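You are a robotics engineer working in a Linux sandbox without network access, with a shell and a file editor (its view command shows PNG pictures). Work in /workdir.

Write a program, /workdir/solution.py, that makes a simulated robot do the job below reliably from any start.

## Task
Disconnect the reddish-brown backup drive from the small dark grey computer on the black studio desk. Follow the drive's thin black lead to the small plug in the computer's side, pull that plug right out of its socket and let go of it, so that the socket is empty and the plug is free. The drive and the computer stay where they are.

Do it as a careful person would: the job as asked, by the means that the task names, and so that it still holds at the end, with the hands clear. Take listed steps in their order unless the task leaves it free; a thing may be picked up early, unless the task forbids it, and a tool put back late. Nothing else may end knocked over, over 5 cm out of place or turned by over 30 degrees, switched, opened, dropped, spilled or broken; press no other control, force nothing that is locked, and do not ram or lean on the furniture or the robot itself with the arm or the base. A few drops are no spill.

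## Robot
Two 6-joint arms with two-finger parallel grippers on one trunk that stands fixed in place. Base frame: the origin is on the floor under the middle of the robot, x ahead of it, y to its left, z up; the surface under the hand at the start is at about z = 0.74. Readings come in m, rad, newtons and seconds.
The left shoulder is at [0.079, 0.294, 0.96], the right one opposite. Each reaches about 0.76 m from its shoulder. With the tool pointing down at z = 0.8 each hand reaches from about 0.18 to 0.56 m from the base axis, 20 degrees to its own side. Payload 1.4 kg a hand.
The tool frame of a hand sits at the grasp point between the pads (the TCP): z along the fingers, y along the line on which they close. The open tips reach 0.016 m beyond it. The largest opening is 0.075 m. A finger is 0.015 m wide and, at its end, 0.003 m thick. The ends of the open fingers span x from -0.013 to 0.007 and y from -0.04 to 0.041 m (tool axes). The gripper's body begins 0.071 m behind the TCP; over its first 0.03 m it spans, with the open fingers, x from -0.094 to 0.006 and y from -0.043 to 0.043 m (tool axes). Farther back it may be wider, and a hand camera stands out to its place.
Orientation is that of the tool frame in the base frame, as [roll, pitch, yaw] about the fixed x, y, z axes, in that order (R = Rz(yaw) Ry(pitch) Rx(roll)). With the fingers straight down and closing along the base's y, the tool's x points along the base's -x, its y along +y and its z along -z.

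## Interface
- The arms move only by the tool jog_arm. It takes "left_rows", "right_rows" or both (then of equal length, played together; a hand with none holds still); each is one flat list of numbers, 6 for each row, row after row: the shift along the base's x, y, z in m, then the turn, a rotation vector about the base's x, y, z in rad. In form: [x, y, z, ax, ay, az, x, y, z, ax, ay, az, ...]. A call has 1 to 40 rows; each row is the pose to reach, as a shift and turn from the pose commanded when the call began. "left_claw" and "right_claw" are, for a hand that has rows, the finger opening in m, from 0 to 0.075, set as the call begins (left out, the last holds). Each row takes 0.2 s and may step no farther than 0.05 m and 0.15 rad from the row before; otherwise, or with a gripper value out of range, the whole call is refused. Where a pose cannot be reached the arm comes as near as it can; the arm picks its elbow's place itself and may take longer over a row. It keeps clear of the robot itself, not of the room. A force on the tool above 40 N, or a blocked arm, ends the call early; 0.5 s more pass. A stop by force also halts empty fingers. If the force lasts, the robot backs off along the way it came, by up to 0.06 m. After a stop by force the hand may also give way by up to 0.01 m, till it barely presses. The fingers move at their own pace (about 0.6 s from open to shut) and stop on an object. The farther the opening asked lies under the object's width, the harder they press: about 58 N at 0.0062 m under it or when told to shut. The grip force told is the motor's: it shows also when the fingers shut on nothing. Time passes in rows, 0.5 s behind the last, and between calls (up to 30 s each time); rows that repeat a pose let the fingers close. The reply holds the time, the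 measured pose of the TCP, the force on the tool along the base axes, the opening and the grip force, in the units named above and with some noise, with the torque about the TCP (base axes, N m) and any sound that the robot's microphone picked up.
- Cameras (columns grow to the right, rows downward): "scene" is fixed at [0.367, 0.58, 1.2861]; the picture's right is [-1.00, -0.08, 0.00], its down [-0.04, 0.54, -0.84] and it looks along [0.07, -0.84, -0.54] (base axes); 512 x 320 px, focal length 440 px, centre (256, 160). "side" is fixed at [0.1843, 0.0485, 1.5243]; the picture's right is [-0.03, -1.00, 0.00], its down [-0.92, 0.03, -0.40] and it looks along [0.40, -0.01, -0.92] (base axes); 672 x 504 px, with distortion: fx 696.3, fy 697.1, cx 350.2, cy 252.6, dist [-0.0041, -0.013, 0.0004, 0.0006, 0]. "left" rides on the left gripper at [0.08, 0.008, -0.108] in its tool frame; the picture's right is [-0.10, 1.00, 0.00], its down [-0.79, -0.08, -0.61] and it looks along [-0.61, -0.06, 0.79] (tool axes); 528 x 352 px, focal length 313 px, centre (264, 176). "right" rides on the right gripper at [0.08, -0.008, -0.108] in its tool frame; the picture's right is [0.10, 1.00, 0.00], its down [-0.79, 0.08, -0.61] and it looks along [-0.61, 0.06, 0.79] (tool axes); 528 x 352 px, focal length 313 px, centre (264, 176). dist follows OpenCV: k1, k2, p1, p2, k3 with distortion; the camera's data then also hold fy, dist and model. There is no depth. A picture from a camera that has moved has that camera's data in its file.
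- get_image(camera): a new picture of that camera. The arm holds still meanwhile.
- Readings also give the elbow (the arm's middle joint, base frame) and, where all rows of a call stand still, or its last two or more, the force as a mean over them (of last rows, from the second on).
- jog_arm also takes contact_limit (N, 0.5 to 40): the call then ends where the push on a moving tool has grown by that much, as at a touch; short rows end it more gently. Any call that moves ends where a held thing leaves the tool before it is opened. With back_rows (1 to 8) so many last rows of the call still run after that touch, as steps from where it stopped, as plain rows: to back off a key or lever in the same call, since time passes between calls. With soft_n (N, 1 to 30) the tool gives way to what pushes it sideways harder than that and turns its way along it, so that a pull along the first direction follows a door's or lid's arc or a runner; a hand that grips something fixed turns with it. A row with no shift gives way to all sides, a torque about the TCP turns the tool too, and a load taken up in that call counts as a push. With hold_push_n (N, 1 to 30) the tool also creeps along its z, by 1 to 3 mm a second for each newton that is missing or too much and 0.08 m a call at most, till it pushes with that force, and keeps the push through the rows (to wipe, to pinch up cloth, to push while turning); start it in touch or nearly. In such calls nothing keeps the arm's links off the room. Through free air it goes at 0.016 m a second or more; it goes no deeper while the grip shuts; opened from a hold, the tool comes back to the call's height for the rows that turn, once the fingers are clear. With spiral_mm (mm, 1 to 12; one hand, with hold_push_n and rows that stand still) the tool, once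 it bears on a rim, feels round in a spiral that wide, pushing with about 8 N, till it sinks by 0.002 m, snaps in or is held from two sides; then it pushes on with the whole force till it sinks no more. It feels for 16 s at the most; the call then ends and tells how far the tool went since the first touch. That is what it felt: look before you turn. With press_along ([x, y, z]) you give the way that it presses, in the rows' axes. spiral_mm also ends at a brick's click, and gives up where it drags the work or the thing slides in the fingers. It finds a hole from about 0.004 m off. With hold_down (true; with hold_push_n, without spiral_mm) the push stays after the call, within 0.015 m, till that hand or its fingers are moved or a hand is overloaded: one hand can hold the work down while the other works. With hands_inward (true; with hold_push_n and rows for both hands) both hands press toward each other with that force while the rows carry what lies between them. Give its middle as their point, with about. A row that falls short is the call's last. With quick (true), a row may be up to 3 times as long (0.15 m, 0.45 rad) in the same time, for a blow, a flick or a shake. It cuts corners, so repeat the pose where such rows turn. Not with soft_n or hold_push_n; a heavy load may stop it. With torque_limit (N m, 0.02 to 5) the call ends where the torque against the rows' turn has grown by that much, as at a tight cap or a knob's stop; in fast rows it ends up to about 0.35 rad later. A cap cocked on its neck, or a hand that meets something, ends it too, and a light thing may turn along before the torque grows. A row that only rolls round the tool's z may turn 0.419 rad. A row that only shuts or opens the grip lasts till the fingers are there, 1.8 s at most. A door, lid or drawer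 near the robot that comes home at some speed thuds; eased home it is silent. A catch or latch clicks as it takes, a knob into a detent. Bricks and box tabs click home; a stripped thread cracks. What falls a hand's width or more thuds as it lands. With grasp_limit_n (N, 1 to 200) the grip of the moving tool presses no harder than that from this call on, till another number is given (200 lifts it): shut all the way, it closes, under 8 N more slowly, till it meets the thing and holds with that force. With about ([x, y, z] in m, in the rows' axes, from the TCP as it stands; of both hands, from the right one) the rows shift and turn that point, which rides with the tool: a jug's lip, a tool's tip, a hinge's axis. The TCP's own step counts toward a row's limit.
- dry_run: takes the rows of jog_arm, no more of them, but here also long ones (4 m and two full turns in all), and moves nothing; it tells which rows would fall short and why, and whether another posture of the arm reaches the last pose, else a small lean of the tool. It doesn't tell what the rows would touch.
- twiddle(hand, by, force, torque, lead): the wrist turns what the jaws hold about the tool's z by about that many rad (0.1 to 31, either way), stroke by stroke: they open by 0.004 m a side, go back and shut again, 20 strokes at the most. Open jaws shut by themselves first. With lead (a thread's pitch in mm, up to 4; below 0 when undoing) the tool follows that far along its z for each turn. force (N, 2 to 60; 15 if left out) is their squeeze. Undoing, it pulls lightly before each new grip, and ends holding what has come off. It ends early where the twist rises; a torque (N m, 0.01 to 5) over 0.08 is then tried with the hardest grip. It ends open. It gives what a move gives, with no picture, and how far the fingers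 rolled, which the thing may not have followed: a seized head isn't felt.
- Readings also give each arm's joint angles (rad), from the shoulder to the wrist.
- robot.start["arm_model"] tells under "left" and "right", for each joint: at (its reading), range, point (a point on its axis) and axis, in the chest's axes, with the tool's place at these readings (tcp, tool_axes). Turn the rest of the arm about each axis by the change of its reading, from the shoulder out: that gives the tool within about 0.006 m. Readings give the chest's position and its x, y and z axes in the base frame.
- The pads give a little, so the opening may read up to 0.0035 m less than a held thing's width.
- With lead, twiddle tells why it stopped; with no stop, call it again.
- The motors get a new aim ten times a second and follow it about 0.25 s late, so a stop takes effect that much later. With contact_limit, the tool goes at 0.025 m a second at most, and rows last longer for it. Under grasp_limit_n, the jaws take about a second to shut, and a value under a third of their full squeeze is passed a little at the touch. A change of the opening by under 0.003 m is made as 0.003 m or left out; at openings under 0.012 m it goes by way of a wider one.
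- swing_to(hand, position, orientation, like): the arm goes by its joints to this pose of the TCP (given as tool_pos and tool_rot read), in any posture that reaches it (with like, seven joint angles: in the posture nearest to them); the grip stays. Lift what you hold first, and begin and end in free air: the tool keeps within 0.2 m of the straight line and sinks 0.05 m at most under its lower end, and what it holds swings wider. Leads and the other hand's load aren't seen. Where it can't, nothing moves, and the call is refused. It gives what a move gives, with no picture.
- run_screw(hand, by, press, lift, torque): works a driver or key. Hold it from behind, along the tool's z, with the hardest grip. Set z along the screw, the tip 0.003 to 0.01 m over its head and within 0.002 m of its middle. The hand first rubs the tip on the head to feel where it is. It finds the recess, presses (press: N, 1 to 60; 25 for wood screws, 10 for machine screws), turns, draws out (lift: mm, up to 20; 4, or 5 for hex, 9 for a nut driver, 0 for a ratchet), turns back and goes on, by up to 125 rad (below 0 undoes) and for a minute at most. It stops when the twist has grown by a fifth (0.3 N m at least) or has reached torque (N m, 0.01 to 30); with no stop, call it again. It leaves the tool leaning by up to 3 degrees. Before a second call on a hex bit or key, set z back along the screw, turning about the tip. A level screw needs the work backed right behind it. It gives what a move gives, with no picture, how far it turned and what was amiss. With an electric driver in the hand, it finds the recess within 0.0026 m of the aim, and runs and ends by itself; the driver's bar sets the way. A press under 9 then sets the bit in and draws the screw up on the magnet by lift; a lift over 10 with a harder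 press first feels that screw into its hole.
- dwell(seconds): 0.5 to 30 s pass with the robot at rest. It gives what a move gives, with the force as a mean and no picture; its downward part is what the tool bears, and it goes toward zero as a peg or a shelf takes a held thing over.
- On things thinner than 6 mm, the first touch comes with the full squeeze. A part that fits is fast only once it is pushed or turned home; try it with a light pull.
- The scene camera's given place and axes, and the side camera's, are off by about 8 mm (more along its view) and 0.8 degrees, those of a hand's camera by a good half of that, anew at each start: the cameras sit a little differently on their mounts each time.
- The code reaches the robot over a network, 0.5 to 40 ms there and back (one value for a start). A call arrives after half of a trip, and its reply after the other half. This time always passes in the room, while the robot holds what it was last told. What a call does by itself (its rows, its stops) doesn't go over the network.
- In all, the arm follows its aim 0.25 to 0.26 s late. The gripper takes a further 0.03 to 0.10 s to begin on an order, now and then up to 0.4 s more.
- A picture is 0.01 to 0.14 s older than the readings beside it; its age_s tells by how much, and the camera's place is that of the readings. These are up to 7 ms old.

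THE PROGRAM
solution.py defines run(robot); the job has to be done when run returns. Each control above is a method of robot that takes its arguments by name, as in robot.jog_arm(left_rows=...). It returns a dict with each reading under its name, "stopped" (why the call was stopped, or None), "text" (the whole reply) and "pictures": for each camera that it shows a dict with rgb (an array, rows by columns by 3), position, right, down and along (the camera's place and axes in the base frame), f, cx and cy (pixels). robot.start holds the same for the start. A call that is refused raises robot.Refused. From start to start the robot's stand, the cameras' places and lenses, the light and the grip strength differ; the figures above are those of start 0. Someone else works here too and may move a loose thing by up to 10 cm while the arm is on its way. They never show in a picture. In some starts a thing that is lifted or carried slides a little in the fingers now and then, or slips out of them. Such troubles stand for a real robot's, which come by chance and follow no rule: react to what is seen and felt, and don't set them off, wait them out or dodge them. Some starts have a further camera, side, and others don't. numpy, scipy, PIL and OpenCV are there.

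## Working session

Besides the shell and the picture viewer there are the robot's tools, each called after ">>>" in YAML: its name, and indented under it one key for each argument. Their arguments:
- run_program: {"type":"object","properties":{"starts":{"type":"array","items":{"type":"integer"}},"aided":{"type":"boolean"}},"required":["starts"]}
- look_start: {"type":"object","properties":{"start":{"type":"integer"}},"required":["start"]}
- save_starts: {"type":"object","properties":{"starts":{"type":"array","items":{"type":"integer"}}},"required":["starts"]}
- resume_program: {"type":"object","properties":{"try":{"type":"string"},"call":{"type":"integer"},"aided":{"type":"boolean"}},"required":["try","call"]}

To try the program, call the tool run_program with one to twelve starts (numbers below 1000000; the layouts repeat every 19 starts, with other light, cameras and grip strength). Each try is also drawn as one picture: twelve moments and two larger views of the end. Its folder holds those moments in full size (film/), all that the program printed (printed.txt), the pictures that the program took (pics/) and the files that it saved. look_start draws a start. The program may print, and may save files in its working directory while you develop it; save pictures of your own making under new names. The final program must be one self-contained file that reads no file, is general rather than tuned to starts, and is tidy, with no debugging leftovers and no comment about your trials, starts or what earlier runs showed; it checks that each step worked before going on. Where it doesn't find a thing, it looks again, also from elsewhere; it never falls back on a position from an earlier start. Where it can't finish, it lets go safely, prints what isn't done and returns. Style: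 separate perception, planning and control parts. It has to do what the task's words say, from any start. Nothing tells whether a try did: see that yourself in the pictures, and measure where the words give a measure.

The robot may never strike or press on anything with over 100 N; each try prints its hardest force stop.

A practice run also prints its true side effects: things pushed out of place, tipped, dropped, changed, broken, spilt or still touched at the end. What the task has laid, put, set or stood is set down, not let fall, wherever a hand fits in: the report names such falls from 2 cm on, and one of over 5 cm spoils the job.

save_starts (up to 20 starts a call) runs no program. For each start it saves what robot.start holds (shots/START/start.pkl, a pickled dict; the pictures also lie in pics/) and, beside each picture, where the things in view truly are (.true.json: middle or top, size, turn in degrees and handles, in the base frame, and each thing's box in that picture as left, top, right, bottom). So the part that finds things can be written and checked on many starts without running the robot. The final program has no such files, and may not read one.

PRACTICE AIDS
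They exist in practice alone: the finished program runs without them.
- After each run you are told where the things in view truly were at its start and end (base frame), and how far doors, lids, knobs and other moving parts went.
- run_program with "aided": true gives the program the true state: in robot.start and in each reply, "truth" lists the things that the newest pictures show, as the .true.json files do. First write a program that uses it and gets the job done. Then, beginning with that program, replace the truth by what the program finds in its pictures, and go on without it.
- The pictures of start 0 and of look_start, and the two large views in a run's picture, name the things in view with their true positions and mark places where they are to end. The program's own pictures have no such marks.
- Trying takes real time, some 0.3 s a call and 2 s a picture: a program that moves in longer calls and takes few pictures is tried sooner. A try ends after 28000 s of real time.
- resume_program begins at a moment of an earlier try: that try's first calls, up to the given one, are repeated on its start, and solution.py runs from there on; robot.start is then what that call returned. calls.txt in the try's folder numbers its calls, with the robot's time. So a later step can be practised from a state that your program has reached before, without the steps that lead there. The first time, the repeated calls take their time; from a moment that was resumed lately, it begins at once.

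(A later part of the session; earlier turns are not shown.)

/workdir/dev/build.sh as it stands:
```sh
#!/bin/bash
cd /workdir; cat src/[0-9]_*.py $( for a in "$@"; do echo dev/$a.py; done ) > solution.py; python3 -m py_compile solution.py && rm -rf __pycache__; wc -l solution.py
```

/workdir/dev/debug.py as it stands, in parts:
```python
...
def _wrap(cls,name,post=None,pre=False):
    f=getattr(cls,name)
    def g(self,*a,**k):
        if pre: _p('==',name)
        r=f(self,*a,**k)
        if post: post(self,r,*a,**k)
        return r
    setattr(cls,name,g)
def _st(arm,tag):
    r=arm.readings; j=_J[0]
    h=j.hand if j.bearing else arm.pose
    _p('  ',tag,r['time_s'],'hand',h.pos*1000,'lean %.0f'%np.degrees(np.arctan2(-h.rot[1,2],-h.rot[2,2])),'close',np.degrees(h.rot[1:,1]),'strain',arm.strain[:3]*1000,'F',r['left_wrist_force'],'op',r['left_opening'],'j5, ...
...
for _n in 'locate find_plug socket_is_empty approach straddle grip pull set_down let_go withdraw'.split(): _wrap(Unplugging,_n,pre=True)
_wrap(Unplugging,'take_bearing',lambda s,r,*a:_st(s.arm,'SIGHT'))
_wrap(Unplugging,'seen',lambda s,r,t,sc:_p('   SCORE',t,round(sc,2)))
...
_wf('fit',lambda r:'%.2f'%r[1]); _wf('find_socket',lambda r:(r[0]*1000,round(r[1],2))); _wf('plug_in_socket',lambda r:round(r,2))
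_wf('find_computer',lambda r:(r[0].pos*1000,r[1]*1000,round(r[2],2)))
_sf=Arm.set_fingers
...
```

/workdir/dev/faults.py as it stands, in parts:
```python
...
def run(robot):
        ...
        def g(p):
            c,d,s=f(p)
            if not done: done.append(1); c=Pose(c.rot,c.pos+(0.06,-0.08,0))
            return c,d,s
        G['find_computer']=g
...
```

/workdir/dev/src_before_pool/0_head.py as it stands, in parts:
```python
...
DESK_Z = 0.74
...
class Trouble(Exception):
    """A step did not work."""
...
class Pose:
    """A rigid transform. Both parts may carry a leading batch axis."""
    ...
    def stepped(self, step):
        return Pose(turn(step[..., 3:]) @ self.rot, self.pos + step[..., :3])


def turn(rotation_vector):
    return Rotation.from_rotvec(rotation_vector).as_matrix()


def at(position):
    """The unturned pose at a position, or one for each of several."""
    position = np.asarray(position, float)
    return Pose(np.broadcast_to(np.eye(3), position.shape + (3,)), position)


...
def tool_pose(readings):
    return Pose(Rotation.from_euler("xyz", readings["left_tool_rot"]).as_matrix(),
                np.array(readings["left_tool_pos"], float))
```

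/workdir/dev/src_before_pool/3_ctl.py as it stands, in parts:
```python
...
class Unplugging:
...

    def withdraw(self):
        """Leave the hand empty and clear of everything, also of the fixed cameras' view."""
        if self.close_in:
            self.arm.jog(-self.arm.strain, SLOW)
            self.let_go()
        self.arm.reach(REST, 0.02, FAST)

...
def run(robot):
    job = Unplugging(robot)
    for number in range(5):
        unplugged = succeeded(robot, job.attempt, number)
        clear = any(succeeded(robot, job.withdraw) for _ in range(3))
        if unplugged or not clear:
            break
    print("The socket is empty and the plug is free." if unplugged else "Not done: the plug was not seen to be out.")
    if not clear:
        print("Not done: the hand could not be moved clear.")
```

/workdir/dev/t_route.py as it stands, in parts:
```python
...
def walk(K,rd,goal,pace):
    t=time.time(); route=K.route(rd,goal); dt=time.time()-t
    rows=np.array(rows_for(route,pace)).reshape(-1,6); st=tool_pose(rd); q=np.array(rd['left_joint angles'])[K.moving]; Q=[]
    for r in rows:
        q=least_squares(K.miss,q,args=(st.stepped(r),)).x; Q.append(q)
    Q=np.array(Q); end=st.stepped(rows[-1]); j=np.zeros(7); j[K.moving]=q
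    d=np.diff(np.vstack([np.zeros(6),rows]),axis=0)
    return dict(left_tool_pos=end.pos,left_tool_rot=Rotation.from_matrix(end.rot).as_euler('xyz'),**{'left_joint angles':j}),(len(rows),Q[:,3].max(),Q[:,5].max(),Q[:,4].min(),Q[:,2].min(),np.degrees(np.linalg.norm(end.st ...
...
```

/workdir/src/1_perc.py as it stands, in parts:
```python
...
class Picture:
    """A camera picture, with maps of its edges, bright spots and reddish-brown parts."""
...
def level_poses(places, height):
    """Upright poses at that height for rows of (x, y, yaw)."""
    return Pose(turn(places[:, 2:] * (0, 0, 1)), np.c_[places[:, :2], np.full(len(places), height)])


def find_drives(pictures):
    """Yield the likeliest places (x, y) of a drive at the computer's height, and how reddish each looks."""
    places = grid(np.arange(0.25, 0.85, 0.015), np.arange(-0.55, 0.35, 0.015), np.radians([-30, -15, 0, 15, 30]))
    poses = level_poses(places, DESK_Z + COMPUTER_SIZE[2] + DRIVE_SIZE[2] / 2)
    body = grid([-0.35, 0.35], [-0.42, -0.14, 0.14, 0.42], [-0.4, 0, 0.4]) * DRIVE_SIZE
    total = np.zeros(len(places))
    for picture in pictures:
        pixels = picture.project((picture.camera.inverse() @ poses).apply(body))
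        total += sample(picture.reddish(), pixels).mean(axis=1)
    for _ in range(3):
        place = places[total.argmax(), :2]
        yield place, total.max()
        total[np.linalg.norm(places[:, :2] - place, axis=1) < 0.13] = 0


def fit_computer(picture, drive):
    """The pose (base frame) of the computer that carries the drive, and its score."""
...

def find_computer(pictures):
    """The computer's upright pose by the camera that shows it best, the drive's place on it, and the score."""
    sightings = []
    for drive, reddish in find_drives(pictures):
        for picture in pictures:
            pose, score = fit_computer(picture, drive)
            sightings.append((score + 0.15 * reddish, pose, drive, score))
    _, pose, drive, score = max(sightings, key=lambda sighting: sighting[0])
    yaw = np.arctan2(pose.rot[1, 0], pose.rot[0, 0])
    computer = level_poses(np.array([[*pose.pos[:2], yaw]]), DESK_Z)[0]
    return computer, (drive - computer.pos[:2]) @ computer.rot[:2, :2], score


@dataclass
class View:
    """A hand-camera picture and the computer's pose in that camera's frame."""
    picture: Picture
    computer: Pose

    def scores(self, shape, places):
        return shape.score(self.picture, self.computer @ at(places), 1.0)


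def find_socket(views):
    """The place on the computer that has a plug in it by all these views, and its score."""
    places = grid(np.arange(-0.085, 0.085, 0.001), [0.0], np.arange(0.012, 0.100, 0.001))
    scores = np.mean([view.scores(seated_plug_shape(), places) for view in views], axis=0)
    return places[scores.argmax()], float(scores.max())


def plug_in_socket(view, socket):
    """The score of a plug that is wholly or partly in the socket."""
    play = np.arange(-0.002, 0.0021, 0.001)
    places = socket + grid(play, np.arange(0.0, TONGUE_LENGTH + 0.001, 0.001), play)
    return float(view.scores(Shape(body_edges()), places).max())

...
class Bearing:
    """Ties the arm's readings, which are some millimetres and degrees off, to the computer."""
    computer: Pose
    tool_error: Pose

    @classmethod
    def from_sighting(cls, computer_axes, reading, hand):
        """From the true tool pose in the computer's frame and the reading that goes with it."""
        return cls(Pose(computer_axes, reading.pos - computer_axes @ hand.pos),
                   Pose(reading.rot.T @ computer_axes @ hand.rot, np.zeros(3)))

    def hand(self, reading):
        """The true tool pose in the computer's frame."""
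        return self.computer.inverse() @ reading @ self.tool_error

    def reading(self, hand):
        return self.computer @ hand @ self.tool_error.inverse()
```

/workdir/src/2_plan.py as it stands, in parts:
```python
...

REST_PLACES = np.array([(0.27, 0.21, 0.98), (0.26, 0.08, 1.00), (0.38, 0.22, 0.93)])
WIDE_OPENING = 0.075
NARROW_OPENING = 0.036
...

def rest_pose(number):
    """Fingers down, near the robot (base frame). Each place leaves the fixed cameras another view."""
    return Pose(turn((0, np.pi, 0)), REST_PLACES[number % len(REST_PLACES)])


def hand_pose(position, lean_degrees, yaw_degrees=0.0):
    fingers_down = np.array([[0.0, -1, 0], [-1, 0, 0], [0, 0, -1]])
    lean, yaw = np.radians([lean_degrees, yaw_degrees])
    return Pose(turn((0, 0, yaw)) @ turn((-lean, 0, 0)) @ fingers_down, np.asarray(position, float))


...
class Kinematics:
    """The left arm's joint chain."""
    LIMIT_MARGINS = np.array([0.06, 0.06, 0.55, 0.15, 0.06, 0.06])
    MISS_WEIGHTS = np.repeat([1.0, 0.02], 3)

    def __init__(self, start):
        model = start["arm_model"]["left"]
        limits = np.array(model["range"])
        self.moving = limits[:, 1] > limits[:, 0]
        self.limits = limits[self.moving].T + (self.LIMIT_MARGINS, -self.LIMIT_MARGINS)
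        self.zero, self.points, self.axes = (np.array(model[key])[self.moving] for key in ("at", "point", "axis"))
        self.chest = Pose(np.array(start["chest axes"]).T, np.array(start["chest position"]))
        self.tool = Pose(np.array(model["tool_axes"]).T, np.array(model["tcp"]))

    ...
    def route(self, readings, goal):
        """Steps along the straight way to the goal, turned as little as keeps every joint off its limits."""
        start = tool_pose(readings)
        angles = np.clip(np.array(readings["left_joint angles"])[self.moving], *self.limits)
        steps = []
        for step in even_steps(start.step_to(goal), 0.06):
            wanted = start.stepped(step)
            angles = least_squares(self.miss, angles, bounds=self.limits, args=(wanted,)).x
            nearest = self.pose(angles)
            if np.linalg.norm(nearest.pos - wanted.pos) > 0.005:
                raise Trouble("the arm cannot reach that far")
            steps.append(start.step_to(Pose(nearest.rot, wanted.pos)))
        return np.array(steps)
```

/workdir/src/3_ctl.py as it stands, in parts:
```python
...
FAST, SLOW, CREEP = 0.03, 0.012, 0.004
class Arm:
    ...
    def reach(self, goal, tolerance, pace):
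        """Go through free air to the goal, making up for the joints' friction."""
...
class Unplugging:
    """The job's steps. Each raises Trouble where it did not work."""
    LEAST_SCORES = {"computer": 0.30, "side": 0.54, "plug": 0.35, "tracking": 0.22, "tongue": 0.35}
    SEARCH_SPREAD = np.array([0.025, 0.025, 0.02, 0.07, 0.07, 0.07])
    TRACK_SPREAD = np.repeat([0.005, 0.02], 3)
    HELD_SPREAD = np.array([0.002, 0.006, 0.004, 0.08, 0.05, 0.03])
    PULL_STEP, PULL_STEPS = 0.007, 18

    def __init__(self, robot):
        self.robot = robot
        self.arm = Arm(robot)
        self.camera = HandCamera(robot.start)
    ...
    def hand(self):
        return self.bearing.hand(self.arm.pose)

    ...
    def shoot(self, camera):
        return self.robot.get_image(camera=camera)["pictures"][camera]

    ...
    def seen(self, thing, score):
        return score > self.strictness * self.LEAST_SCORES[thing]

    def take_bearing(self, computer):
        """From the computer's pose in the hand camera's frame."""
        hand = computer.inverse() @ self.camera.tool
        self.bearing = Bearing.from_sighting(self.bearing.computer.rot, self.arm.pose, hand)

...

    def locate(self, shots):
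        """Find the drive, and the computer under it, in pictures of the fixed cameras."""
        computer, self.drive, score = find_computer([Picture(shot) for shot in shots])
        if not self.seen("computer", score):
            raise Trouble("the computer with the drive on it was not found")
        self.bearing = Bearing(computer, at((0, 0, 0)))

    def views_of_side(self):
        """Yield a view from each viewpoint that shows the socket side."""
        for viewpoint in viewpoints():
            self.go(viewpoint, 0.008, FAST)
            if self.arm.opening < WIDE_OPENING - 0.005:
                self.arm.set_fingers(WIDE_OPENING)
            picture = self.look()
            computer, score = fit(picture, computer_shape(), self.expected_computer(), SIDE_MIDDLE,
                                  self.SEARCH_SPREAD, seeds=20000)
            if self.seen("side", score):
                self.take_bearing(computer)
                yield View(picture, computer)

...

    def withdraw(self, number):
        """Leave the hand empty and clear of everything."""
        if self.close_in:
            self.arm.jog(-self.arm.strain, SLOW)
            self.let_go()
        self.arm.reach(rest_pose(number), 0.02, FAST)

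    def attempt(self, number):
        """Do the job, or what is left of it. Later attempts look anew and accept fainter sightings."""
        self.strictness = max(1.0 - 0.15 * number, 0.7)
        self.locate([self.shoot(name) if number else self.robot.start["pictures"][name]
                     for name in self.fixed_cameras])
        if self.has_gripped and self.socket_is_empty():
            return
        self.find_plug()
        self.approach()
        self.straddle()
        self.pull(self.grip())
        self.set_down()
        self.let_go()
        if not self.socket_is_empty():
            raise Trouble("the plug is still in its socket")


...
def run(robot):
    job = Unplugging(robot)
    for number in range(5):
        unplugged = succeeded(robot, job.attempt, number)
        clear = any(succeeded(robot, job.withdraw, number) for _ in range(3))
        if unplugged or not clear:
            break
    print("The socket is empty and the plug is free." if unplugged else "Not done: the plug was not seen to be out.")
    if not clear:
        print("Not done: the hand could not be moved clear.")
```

```bash
cd /workdir; python3 - <<'E'
def sub(s,a,b):
    assert a in s,a
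    return s.replace(a,b)
p='src/1_perc.py'; s=open(p).read()
s=sub(s,"        yield place, total.max()\n","        yield place, total.max() / len(pictures)\n")
old=s[s.index('def find_computer('):s.index('@dataclass\nclass View')]
new='''@dataclass
class Sighting:
    """The computer's upright pose (base frame), the drive's place (x, y) on it, and a score for the two."""
    computer: Pose
    drive: np.ndarray
    score: float


def find_computer(pictures):
    """The best sighting of a computer under a reddish-brown drive in these pictures."""
    sightings = []
    for drive, reddish in find_drives(pictures):
        for picture in pictures:
            pose, score = fit_computer(picture, drive)
            yaw = np.arctan2(pose.rot[1, 0], pose.rot[0, 0])
            computer = level_poses(np.array([[*pose.pos[:2], yaw]]), DESK_Z)[0]
            drive_on_it = (drive - computer.pos[:2]) @ computer.rot[:2, :2]
            sightings.append(Sighting(computer, drive_on_it, score + 0.3 * reddish))
    return max(sightings, key=lambda sighting: sighting.score)


'''
s=s.replace(old,new); open(p,'w').write(s)

p='src/2_plan.py'; s=open(p).read()
s=sub(s,"REST_PLACES = np.array([(0.27, 0.21, 0.98), (0.26, 0.08, 1.00), (0.38, 0.22, 0.93)])\n","")
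old=s[s.index('def rest_pose('):s.index('def hand_pose(')]
new='''def rest_poses():
    """Fingers down, near the robot (base frame). Each leaves the fixed cameras another view of the desk."""
    places = np.array([(0.27, 0.21, 0.98), (0.25, 0.11, 1.00), (0.38, 0.22, 0.93)])
    return [Pose(turn((0, np.pi, 0)), place) for place in places]


'''
s=s.replace(old,new)
s=sub(s,"    MISS_WEIGHTS = np.repeat([1.0, 0.02], 3)\n","    MISS_WEIGHTS = np.repeat([1.0, 0.02], 3)\n    HAND_GAP = 0.15\n")
s=sub(s,"        start = tool_pose(readings)\n","        start, other_hand = tool_pose(readings), np.array(readings[\"right_tool_pos\"])\n        gap = min(self.HAND_GAP, 0.9 * np.linalg.norm(start.pos - other_hand))\n")
s=sub(s,"            wanted = start.stepped(step)\n","            wanted = start.stepped(step)\n            if np.linalg.norm(wanted.pos - other_hand) < gap:\n                raise Trouble(\"the other hand is in the way\")\n")
open(p,'w').write(s)

p='src/3_ctl.py'; s=open(p).read()
s=sub(s,'"computer": 0.30','"computer": 0.38')
s=sub(s,"    SEARCH_SPREAD =","    PLAIN_SIGHTING = 0.50\n    SEARCH_SPREAD =")
old=s[s.index('    def locate('):s.index('    def views_of_side(')]
new='''    def sight_computer(self):
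        return find_computer([Picture(self.shoot(name)) for name in self.fixed_cameras])

    def locate(self):
        """Find the drive and the computer under it. While they show only faintly, move the hand and look again."""
        best = self.sight_computer()
        for rest in rest_poses():
            if best.score < self.PLAIN_SIGHTING:
                self.arm.reach(rest, 0.02, FAST)
                best = max(best, self.sight_computer(), key=lambda sighting: sighting.score)
        if not self.seen("computer", best.score):
            raise Trouble("the computer with the drive on it was not found")
        self.bearing, self.drive = Bearing(best.computer, at((0, 0, 0))), best.drive

'''
s=s.replace(old,new)
s=sub(s,"def withdraw(self, number):","def withdraw(self):")
s=sub(s,"rest_pose(number)","rest_poses()[0]")
s=sub(s,"job.withdraw, number)","job.withdraw)")
old=s[s.index('        self.locate([self.shoot'):s.index('        if self.has_gripped and')]
s=s.replace(old,"        self.locate()\n")
s=sub(s,"Later attempts look anew and accept fainter sightings.","Later attempts accept fainter sightings.")
open(p,'w').write(s)

p='dev/debug.py'; s=open(p).read()
s=sub(s,"(r[0].pos*1000,r[1]*1000,round(r[2],2))","(r.computer.pos*1000,r.drive*1000,round(r.score,2))"); open(p,'w').write(s)
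p='dev/faults.py'; s=open(p).read()
s=sub(s,"c,d,s=f(p)","r=f(p); c=r.computer"); s=sub(s,"return c,d,s","return Sighting(c,r.drive,r.score)"); open(p,'w').write(s)
E
dev/build.sh debug faults
```

```text
834 solution.py
```

>>> run_program:
  starts: [107,37]

```text
start 107: the program ran to its end; ended at 49 s after 35 calls; force stops 0; side effects: none; picture: runs/017_start107/film.png
truly, at the start (base frame, m): backup drive plug middle [0.535, -0.018, 0.79], turned 81.0 degrees; space bar middle [0.325, 0.16, 0.753], slid to -0.0 (shut 0.0, open 0.003); typing key m middle [0.346, 0.128, 0.753], slid to -0.0 (shut 0.0, open 0.002); typing key n middle [0.346, 0.149, 0.753], slid to -0.0 (shut 0.0, open 0.002); typing key comma middle [0.346, 0.106, 0.753], slid to -0.0 (shut 0.0, open 0.002); typing key b middle [0.346, 0.171, 0.753], slid to -0.0 (shut 0.0, open 0.002); typing key j middle [0.366, 0.134, 0.753], slid to -0.0 (shut 0.0, open 0.002); typing key full stop middle [0.346, 0.085, 0.753], slid to -0.0 (shut 0.0, open 0.002); typing key k middle [0.366, 0.112, 0.753], slid to -0.0 (shut 0.0, open 0.002); trackpad middle [0.368, -0.275, 0.744], turned -93.0 degrees; typing key h middle [0.366, 0.155, 0.753], slid to -0.0 (shut 0.0, open 0.002); typing key l middle [0.366, 0.091, 0.753], slid to -0.0 (shut 0.0, open 0.002); typing key v middle [0.346, 0.192, 0.753], slid to -0.0 (shut 0.0, open 0.002); backup start button middle [0.576, -0.22, 0.889], slid to -0.0 (shut 0.0, open 0.003); typing key g middle [0.366, 0.177, 0.753], slid to -0.0 (shut 0.0, open 0.002); typing key solidus middle [0.346, 0.063, 0.753], slid to -0.0 (shut 0.0, open 0.002)
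truly, at the end (base frame, m): backup drive plug middle [0.577, -0.003, 0.748], turned 151.0 degrees; trackpad middle [0.368, -0.275, 0.744], turned -93.0 degrees; backup start button middle [0.576, -0.22, 0.889], slid to -0.0 (shut 0.0, open 0.003); space bar middle [0.325, 0.16, 0.753], slid to -0.0 (shut 0.0, open 0.003); typing key v middle [0.346, 0.192, 0.753], slid to -0.0 (shut 0.0, open 0.002); typing key b middle [0.346, 0.171, 0.753], slid to -0.0 (shut 0.0, open 0.002); typing key z middle [0.346, 0.257, 0.753], slid to -0.0 (shut 0.0, open 0.002); lock key middle [0.4, -0.045, 0.753], slid to -0.0 (shut 0.0, open 0.003); typing key d middle [0.366, 0.22, 0.753], slid to -0.0 (shut 0.0, open 0.002); typing key f middle [0.366, 0.198, 0.753], slid to -0.0 (shut 0.0, open 0.002); typing key n middle [0.346, 0.149, 0.753], slid to -0.0 (shut 0.0, open 0.002); typing key s middle [0.366, 0.241, 0.753], slid to -0.0 (shut 0.0, open 0.002); typing key g middle [0.366, 0.177, 0.753], slid to -0.0 (shut 0.0, open 0.002); typing key a middle [0.366, 0.263, 0.753], slid to -0.0 (shut 0.0, open 0.002); typing key h middle [0.366, 0.155, 0.753], slid to -0.0 (shut 0.0, open 0.002); typing key m middle [0.346, 0.128, 0.753], slid to -0.0 (shut 0.0, open 0.002)
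truly, parts that move: space bar slides from 0 (shut) to 3 (open) mm: -0 at the start, -0 to -0 on the way, -0 at the end; typing key m slides from 0 (shut) to 2 (open) mm: -0 at the start, -0 to -0 on the way, -0 at the end; typing key n slides from 0 (shut) to 2 (open) mm: -0 at the start, -0 to -0 on the way, -0 at the end; typing key comma slides from 0 (shut) to 2 (open) mm: -0 at the start, -0 to -0 on the way, -0 at the end; typing key b slides from 0 (shut) to 2 (open) mm: -0 at the start, -0 to -0 on the way, -0 at the end; typing key j slides from 0 (shut) to 2 (open) mm: -0 at the start, -0 to -0 on the way, -0 at the end; typing key full stop slides from 0 (shut) to 2 (open) mm: -0 at the start, -0 to -0 on the way, -0 at the end; typing key k slides from 0 (shut) to 2 (open) mm: -0 at the start, -0 to -0 on the way, -0 at the end
FAULT noside
The socket is empty and the plug is free.

start 37: the program ran to its end; ended at 45 s after 33 calls; force stops 0; side effects: none; picture: runs/017_start37/film.png
truly, at the start (base frame, m): backup drive plug middle [0.485, -0.018, 0.79], turned 81.0 degrees; typing key seven middle [0.356, 0.146, 0.753], slid to -0.0 (shut 0.0, open 0.002); typing key eight middle [0.356, 0.124, 0.753], slid to -0.0 (shut 0.0, open 0.002); typing key six middle [0.356, 0.167, 0.753], slid to -0.0 (shut 0.0, open 0.002); typing key u middle [0.336, 0.14, 0.753], slid to -0.0 (shut 0.0, open 0.002); typing key nine middle [0.356, 0.103, 0.753], slid to -0.0 (shut 0.0, open 0.002); typing key i middle [0.336, 0.118, 0.753], slid to -0.0 (shut 0.0, open 0.002); typing key y middle [0.336, 0.161, 0.753], slid to -0.0 (shut 0.0, open 0.002); typing key five middle [0.356, 0.189, 0.753], slid to -0.0 (shut 0.0, open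 0.002); typing key j middle [0.316, 0.134, 0.753], slid to -0.0 (shut 0.0, open 0.002); typing key o middle [0.336, 0.097, 0.753], slid to -0.0 (shut 0.0, open 0.002); typing key t middle [0.336, 0.183, 0.753], slid to -0.0 (shut 0.0, open 0.002); typing key h middle [0.316, 0.155, 0.753], slid to -0.0 (shut 0.0, open 0.002); typing key zero middle [0.356, 0.081, 0.753], slid to -0.0 (shut 0.0, open 0.002); typing key k middle [0.316, 0.112, 0.753], slid to -0.0 (shut 0.0, open 0.002); typing key g middle [0.316, 0.177, 0.753], slid to -0.0 (shut 0.0, open 0.002)
truly, at the end (base frame, m): backup drive plug middle [0.534, -0.01, 0.749], turned 177.0 degrees; backup start button middle [0.526, -0.22, 0.889], slid to -0.0 (shut 0.0, open 0.003); backup drive middle [0.56, -0.17, 0.912], turned -90.0 degrees; trackpad middle [0.318, -0.275, 0.744], turned -93.0 degrees; typing key c middle [0.296, 0.214, 0.753], slid to -0.0 (shut 0.0, open 0.002); typing key v middle [0.296, 0.192, 0.753], slid to -0.0 (shut 0.0, open 0.002); typing key x middle [0.296, 0.235, 0.753], slid to -0.0 (shut 0.0, open 0.002); typing key d middle [0.316, 0.22, 0.753], slid to -0.0 (shut 0.0, open 0.002); typing key f middle [0.316, 0.198, 0.753], slid to -0.0 (shut 0.0, open 0.002); typing key b middle [0.296, 0.171, 0.753], slid to -0.0 (shut 0.0, open 0.002); space bar middle [0.275, 0.16, 0.753], slid to -0.0 (shut 0.0, open 0.003); typing key z middle [0.296, 0.257, 0.753], slid to -0.0 (shut 0.0, open 0.002); typing key s middle [0.316, 0.241, 0.753], slid to -0.0 (shut 0.0, open 0.002); typing key g middle [0.316, 0.177, 0.753], slid to -0.0 (shut 0.0, open 0.002); computer middle [0.52, -0.15, 0.797], turned -90.0 degrees; typing key r middle [0.336, 0.204, 0.753], slid to -0.0 (shut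 0.0, open 0.002)
truly, parts that move: typing key seven slides from 0 (shut) to 2 (open) mm: -0 at the start, -0 to -0 on the way, -0 at the end; typing key eight slides from 0 (shut) to 2 (open) mm: -0 at the start, -0 to -0 on the way, -0 at the end; typing key six slides from 0 (shut) to 2 (open) mm: -0 at the start, -0 to -0 on the way, -0 at the end; typing key u slides from 0 (shut) to 2 (open) mm: -0 at the start, -0 to -0 on the way, -0 at the end; typing key nine slides from 0 (shut) to 2 (open) mm: -0 at the start, -0 to -0 on the way, -0 at the end; typing key i slides from 0 (shut) to 2 (open) mm: -0 at the start, -0 to -0 on the way, -0 at the end; typing key y slides from 0 (shut) to 2 (open) mm: -0 at the start, -0 to -0 on the way, -0 at the end; typing key five slides from 0 (shut) to 2 (open) mm: -0 at the start, -0 to -0 on the way, -0 at the end
FAULT noside
The socket is empty and the plug is free.
```

```bash
cd /workdir; grep -h find_computer runs/017_*/out.txt; dev/build.sh; python3 - <<'E'
import ast,re,collections
t=open('solution.py').read(); tree=ast.parse(t)
words=collections.Counter(re.findall(r'[A-Za-z_]\w*',t))
names=set()
for n in ast.walk(tree):
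    if isinstance(n,(ast.FunctionDef,ast.ClassDef)): names.add(n.name)
    if isinstance(n,ast.Name) and isinstance(n.ctx,ast.Store): names.add(n.id)
    if isinstance(n,ast.Attribute) and isinstance(n.ctx,ast.Store): names.add(n.attr)
print('used once:',[n for n in names if words[n]<2])
print('longest line',max(map(len,t.splitlines())),'| io:',re.findall(r'open\(|pickle|truth|imwrite|import \w+',t))
print('triple blank lines:',len(re.findall(r'\n\n\n\n',t)))
E
sed -n '/^# Planning/,/^def hand_pose/p' solution.py; sed -n '/^    def attempt/,$p' solution.py
```

```text
     find_computer (array([ 580.4, -135.3,  740. ]), array([108.1, -47.5]), np.float64(0.35))
     find_computer (array([ 358. , -472.3,  740. ]), array([-82.6, -38.9]), np.float64(0.35))
     find_computer (array([570.5, -46.2, 740. ]), array([  38.5, -144. ]), np.float64(0.65))
     find_computer (array([462.2, -24.8, 740. ]), array([ 139.9, -116.4]), np.float64(0.53))
758 solution.py
used once: ['__matmul__', '__getitem__', 'run']
longest line 117 | io: ['import dataclass', 'import cv2', 'import numpy', 'import least_squares', 'import Rotation']
triple blank lines: 1
# Planning
#
# Hand poses are given in the computer's frame. The fingers close along its socket side
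# and lean towards it, which keeps the hand camera above the plug and clear of the drive.
# ======================================================================================

WIDE_OPENING = 0.075
NARROW_OPENING = 0.036
FINGER_DROP = 0.017
DESK_CLEARANCE = 0.005


def rest_poses():
    """Fingers down, near the robot (base frame). Each leaves the fixed cameras another view of the desk."""
    places = np.array([(0.27, 0.21, 0.98), (0.25, 0.11, 1.00), (0.38, 0.22, 0.93)])
    return [Pose(turn((0, np.pi, 0)), place) for place in places]


def hand_pose(position, lean_degrees, yaw_degrees=0.0):
    def attempt(self, number):
        """Do the job, or what is left of it. Later attempts accept fainter sightings."""
        self.strictness = max(1.0 - 0.15 * number, 0.7)
        self.locate()
        if self.has_gripped and self.socket_is_empty():
            return
        self.find_plug()
        self.approach()
        self.straddle()
        self.pull(self.grip())
        self.set_down()
        self.let_go()
        if not self.socket_is_empty():
            raise Trouble("the plug is still in its socket")


def succeeded(robot, step, *arguments):
    try:
        step(*arguments)
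    except (Trouble, robot.Refused) as trouble:
        print(f"Trouble: {trouble}.")
        return False
    return True


def run(robot):
    job = Unplugging(robot)
    for number in range(5):
        unplugged = succeeded(robot, job.attempt, number)
        clear = any(succeeded(robot, job.withdraw) for _ in range(3))
        if unplugged or not clear:
            break
    print("The socket is empty and the plug is free." if unplugged else "Not done: the plug was not seen to be out.")
    if not clear:
        print("Not done: the hand could not be moved clear.")
```

```bash
cd /workdir; python3 - <<'E'
def sub(s,a,b):
    assert a in s,a
    return s.replace(a,b)
p='src/0_head.py'; s=open(p).read(); open(p,'w').write(s.rstrip('\n')+'\n\n\n')
p='src/1_perc.py'; s=open(p).read().lstrip('\n')
s=sub(s,'''    tool_error: Pose

    @classmethod
    def from_sighting(cls, computer_axes, reading, hand):
        """From the true tool pose in the computer's frame and the reading that goes with it."""
''','''    tool_error: Pose
    LARGEST_TOOL_ERROR = 0.2

    @classmethod
    def from_close_by(cls, computer_axes, reading, hand):
        """From the true tool pose in the computer's frame and the reading that goes with it.

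        The computer's axes are kept unless they disagree by more than the readings can be off.
        """
        seen_axes = reading.rot @ hand.rot.T
        if Rotation.from_matrix(seen_axes @ computer_axes.T).magnitude() > cls.LARGEST_TOOL_ERROR:
            computer_axes = seen_axes
''')
open(p,'w').write(s)
p='src/3_ctl.py'; s=open(p).read(); open(p,'w').write(sub(s,'Bearing.from_sighting','Bearing.from_close_by'))
p='dev/debug.py'; s=open(p).read()
s=sub(s,"_wrap(Unplugging,'take_bearing',lambda s,r,*a:_st(s.arm,'SIGHT'))","_wrap(Unplugging,'take_bearing',lambda s,r,*a:_st(s.arm,'SIGHT axes %s toolerr %.1f'%(np.degrees(Rotation.from_matrix(s.bearing.computer.rot).as_rotvec()),np.degrees(Rotation.from_matrix(s.bearing.tool_error.rot).magnitude()))))"); open(p,'w').write(s)
E
dev/build.sh debug faults
```

```text
840 solution.py
```

>>> run_program:
  starts: [37]

```text
start 37: the program ran to its end; ended at 43 s after 30 calls; force stops 0; side effects: none; picture: runs/018_start37/film.png
truly, at the start (base frame, m): backup drive plug middle [0.485, -0.018, 0.79], turned 81.0 degrees; typing key seven middle [0.356, 0.146, 0.753], slid to -0.0 (shut 0.0, open 0.002); typing key eight middle [0.356, 0.124, 0.753], slid to -0.0 (shut 0.0, open 0.002); typing key six middle [0.356, 0.167, 0.753], slid to -0.0 (shut 0.0, open 0.002); typing key u middle [0.336, 0.14, 0.753], slid to -0.0 (shut 0.0, open 0.002); typing key nine middle [0.356, 0.103, 0.753], slid to -0.0 (shut 0.0, open 0.002); typing key i middle [0.336, 0.118, 0.753], slid to -0.0 (shut 0.0, open 0.002); typing key y middle [0.336, 0.161, 0.753], slid to -0.0 (shut 0.0, open 0.002); typing key five middle [0.356, 0.189, 0.753], slid to -0.0 (shut 0.0, open 0.002); typing key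 j middle [0.316, 0.134, 0.753], slid to -0.0 (shut 0.0, open 0.002); typing key o middle [0.336, 0.097, 0.753], slid to -0.0 (shut 0.0, open 0.002); typing key t middle [0.336, 0.183, 0.753], slid to -0.0 (shut 0.0, open 0.002); typing key h middle [0.316, 0.155, 0.753], slid to -0.0 (shut 0.0, open 0.002); typing key zero middle [0.356, 0.081, 0.753], slid to -0.0 (shut 0.0, open 0.002); typing key k middle [0.316, 0.112, 0.753], slid to -0.0 (shut 0.0, open 0.002); typing key g middle [0.316, 0.177, 0.753], slid to -0.0 (shut 0.0, open 0.002)
truly, at the end (base frame, m): backup drive plug middle [0.531, -0.004, 0.748], turned 157.0 degrees; backup start button middle [0.526, -0.22, 0.889], slid to -0.0 (shut 0.0, open 0.003); backup drive middle [0.56, -0.17, 0.912], turned -90.0 degrees; trackpad middle [0.318, -0.275, 0.744], turned -93.0 degrees; typing key c middle [0.296, 0.214, 0.753], slid to -0.0 (shut 0.0, open 0.002); typing key v middle [0.296, 0.192, 0.753], slid to -0.0 (shut 0.0, open 0.002); typing key x middle [0.296, 0.235, 0.753], slid to -0.0 (shut 0.0, open 0.002); typing key f middle [0.316, 0.198, 0.753], slid to -0.0 (shut 0.0, open 0.002); typing key d middle [0.316, 0.22, 0.753], slid to -0.0 (shut 0.0, open 0.002); typing key b middle [0.296, 0.171, 0.753], slid to -0.0 (shut 0.0, open 0.002); space bar middle [0.275, 0.16, 0.753], slid to -0.0 (shut 0.0, open 0.003); typing key z middle [0.296, 0.257, 0.753], slid to -0.0 (shut 0.0, open 0.002); typing key g middle [0.316, 0.177, 0.753], slid to -0.0 (shut 0.0, open 0.002); typing key s middle [0.316, 0.241, 0.753], slid to -0.0 (shut 0.0, open 0.002); computer middle [0.52, -0.15, 0.797], turned -90.0 degrees; typing key r middle [0.336, 0.204, 0.753], slid to -0.0 (shut 0.0, open 0.002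)
truly, parts that move: typing key seven slides from 0 (shut) to 2 (open) mm: -0 at the start, -0 to -0 on the way, -0 at the end; typing key eight slides from 0 (shut) to 2 (open) mm: -0 at the start, -0 to -0 on the way, -0 at the end; typing key six slides from 0 (shut) to 2 (open) mm: -0 at the start, -0 to -0 on the way, -0 at the end; typing key u slides from 0 (shut) to 2 (open) mm: -0 at the start, -0 to -0 on the way, -0 at the end; typing key nine slides from 0 (shut) to 2 (open) mm: -0 at the start, -0 to -0 on the way, -0 at the end; typing key i slides from 0 (shut) to 2 (open) mm: -0 at the start, -0 to -0 on the way, -0 at the end; typing key y slides from 0 (shut) to 2 (open) mm: -0 at the start, -0 to -0 on the way, -0 at the end; typing key five slides from 0 (shut) to 2 (open) mm: -0 at the start, -0 to -0 on the way, -0 at the end
FAULT noside
The socket is empty and the plug is free.
```

```bash
cd /workdir; grep -E 'SIGHT|SCORE side|find_computer' runs/018_start37/out.txt | cut -c1-110; dev/build.sh; grep -c 'dev only' solution.py; python3 -c "print(open('solution.py').read().count('\n\n\n\n'))"; md5sum solution.py
```

```text
     find_computer (array([462.2, -24.8, 740. ]), array([ 139.9, -116.4]), np.float64(0.53))
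   SCORE side 0.63
   SIGHT axes [-2.1 -4.7 -4.1] toolerr 0.0 4.6 hand [-52.1 124.4 162.1] lean 57 close [17.2  4.2] strain [ 0.4
   SIGHT axes [-2.1 -4.7 -4.1] toolerr 2.4 10.7 hand [-37.5  64.4 119. ] lean 47 close [-0.6  1.8] strain [ 2.
   SIGHT axes [-2.1 -4.7 -4.1] toolerr 3.3 13.9 hand [-34.6  35.8  82.6] lean 39 close [-0.   0.3] strain [ -3
   SIGHT axes [-2.1 -4.7 -4.1] toolerr 3.9 16.9 hand [-34.3  21.6  56.7] lean 35 close [-0.7  0.9] strain [-1.
   SCORE side 0.68
   SIGHT axes [-2.1 -4.7 -4.1] toolerr 2.1 38.7 hand [-31.  108.2 150.3] lean 57 close [ 6.4 -0.3] strain [-1.
764 solution.py
0
0
ab353d1a2d1bb1e80e934bb727648988  solution.py
```

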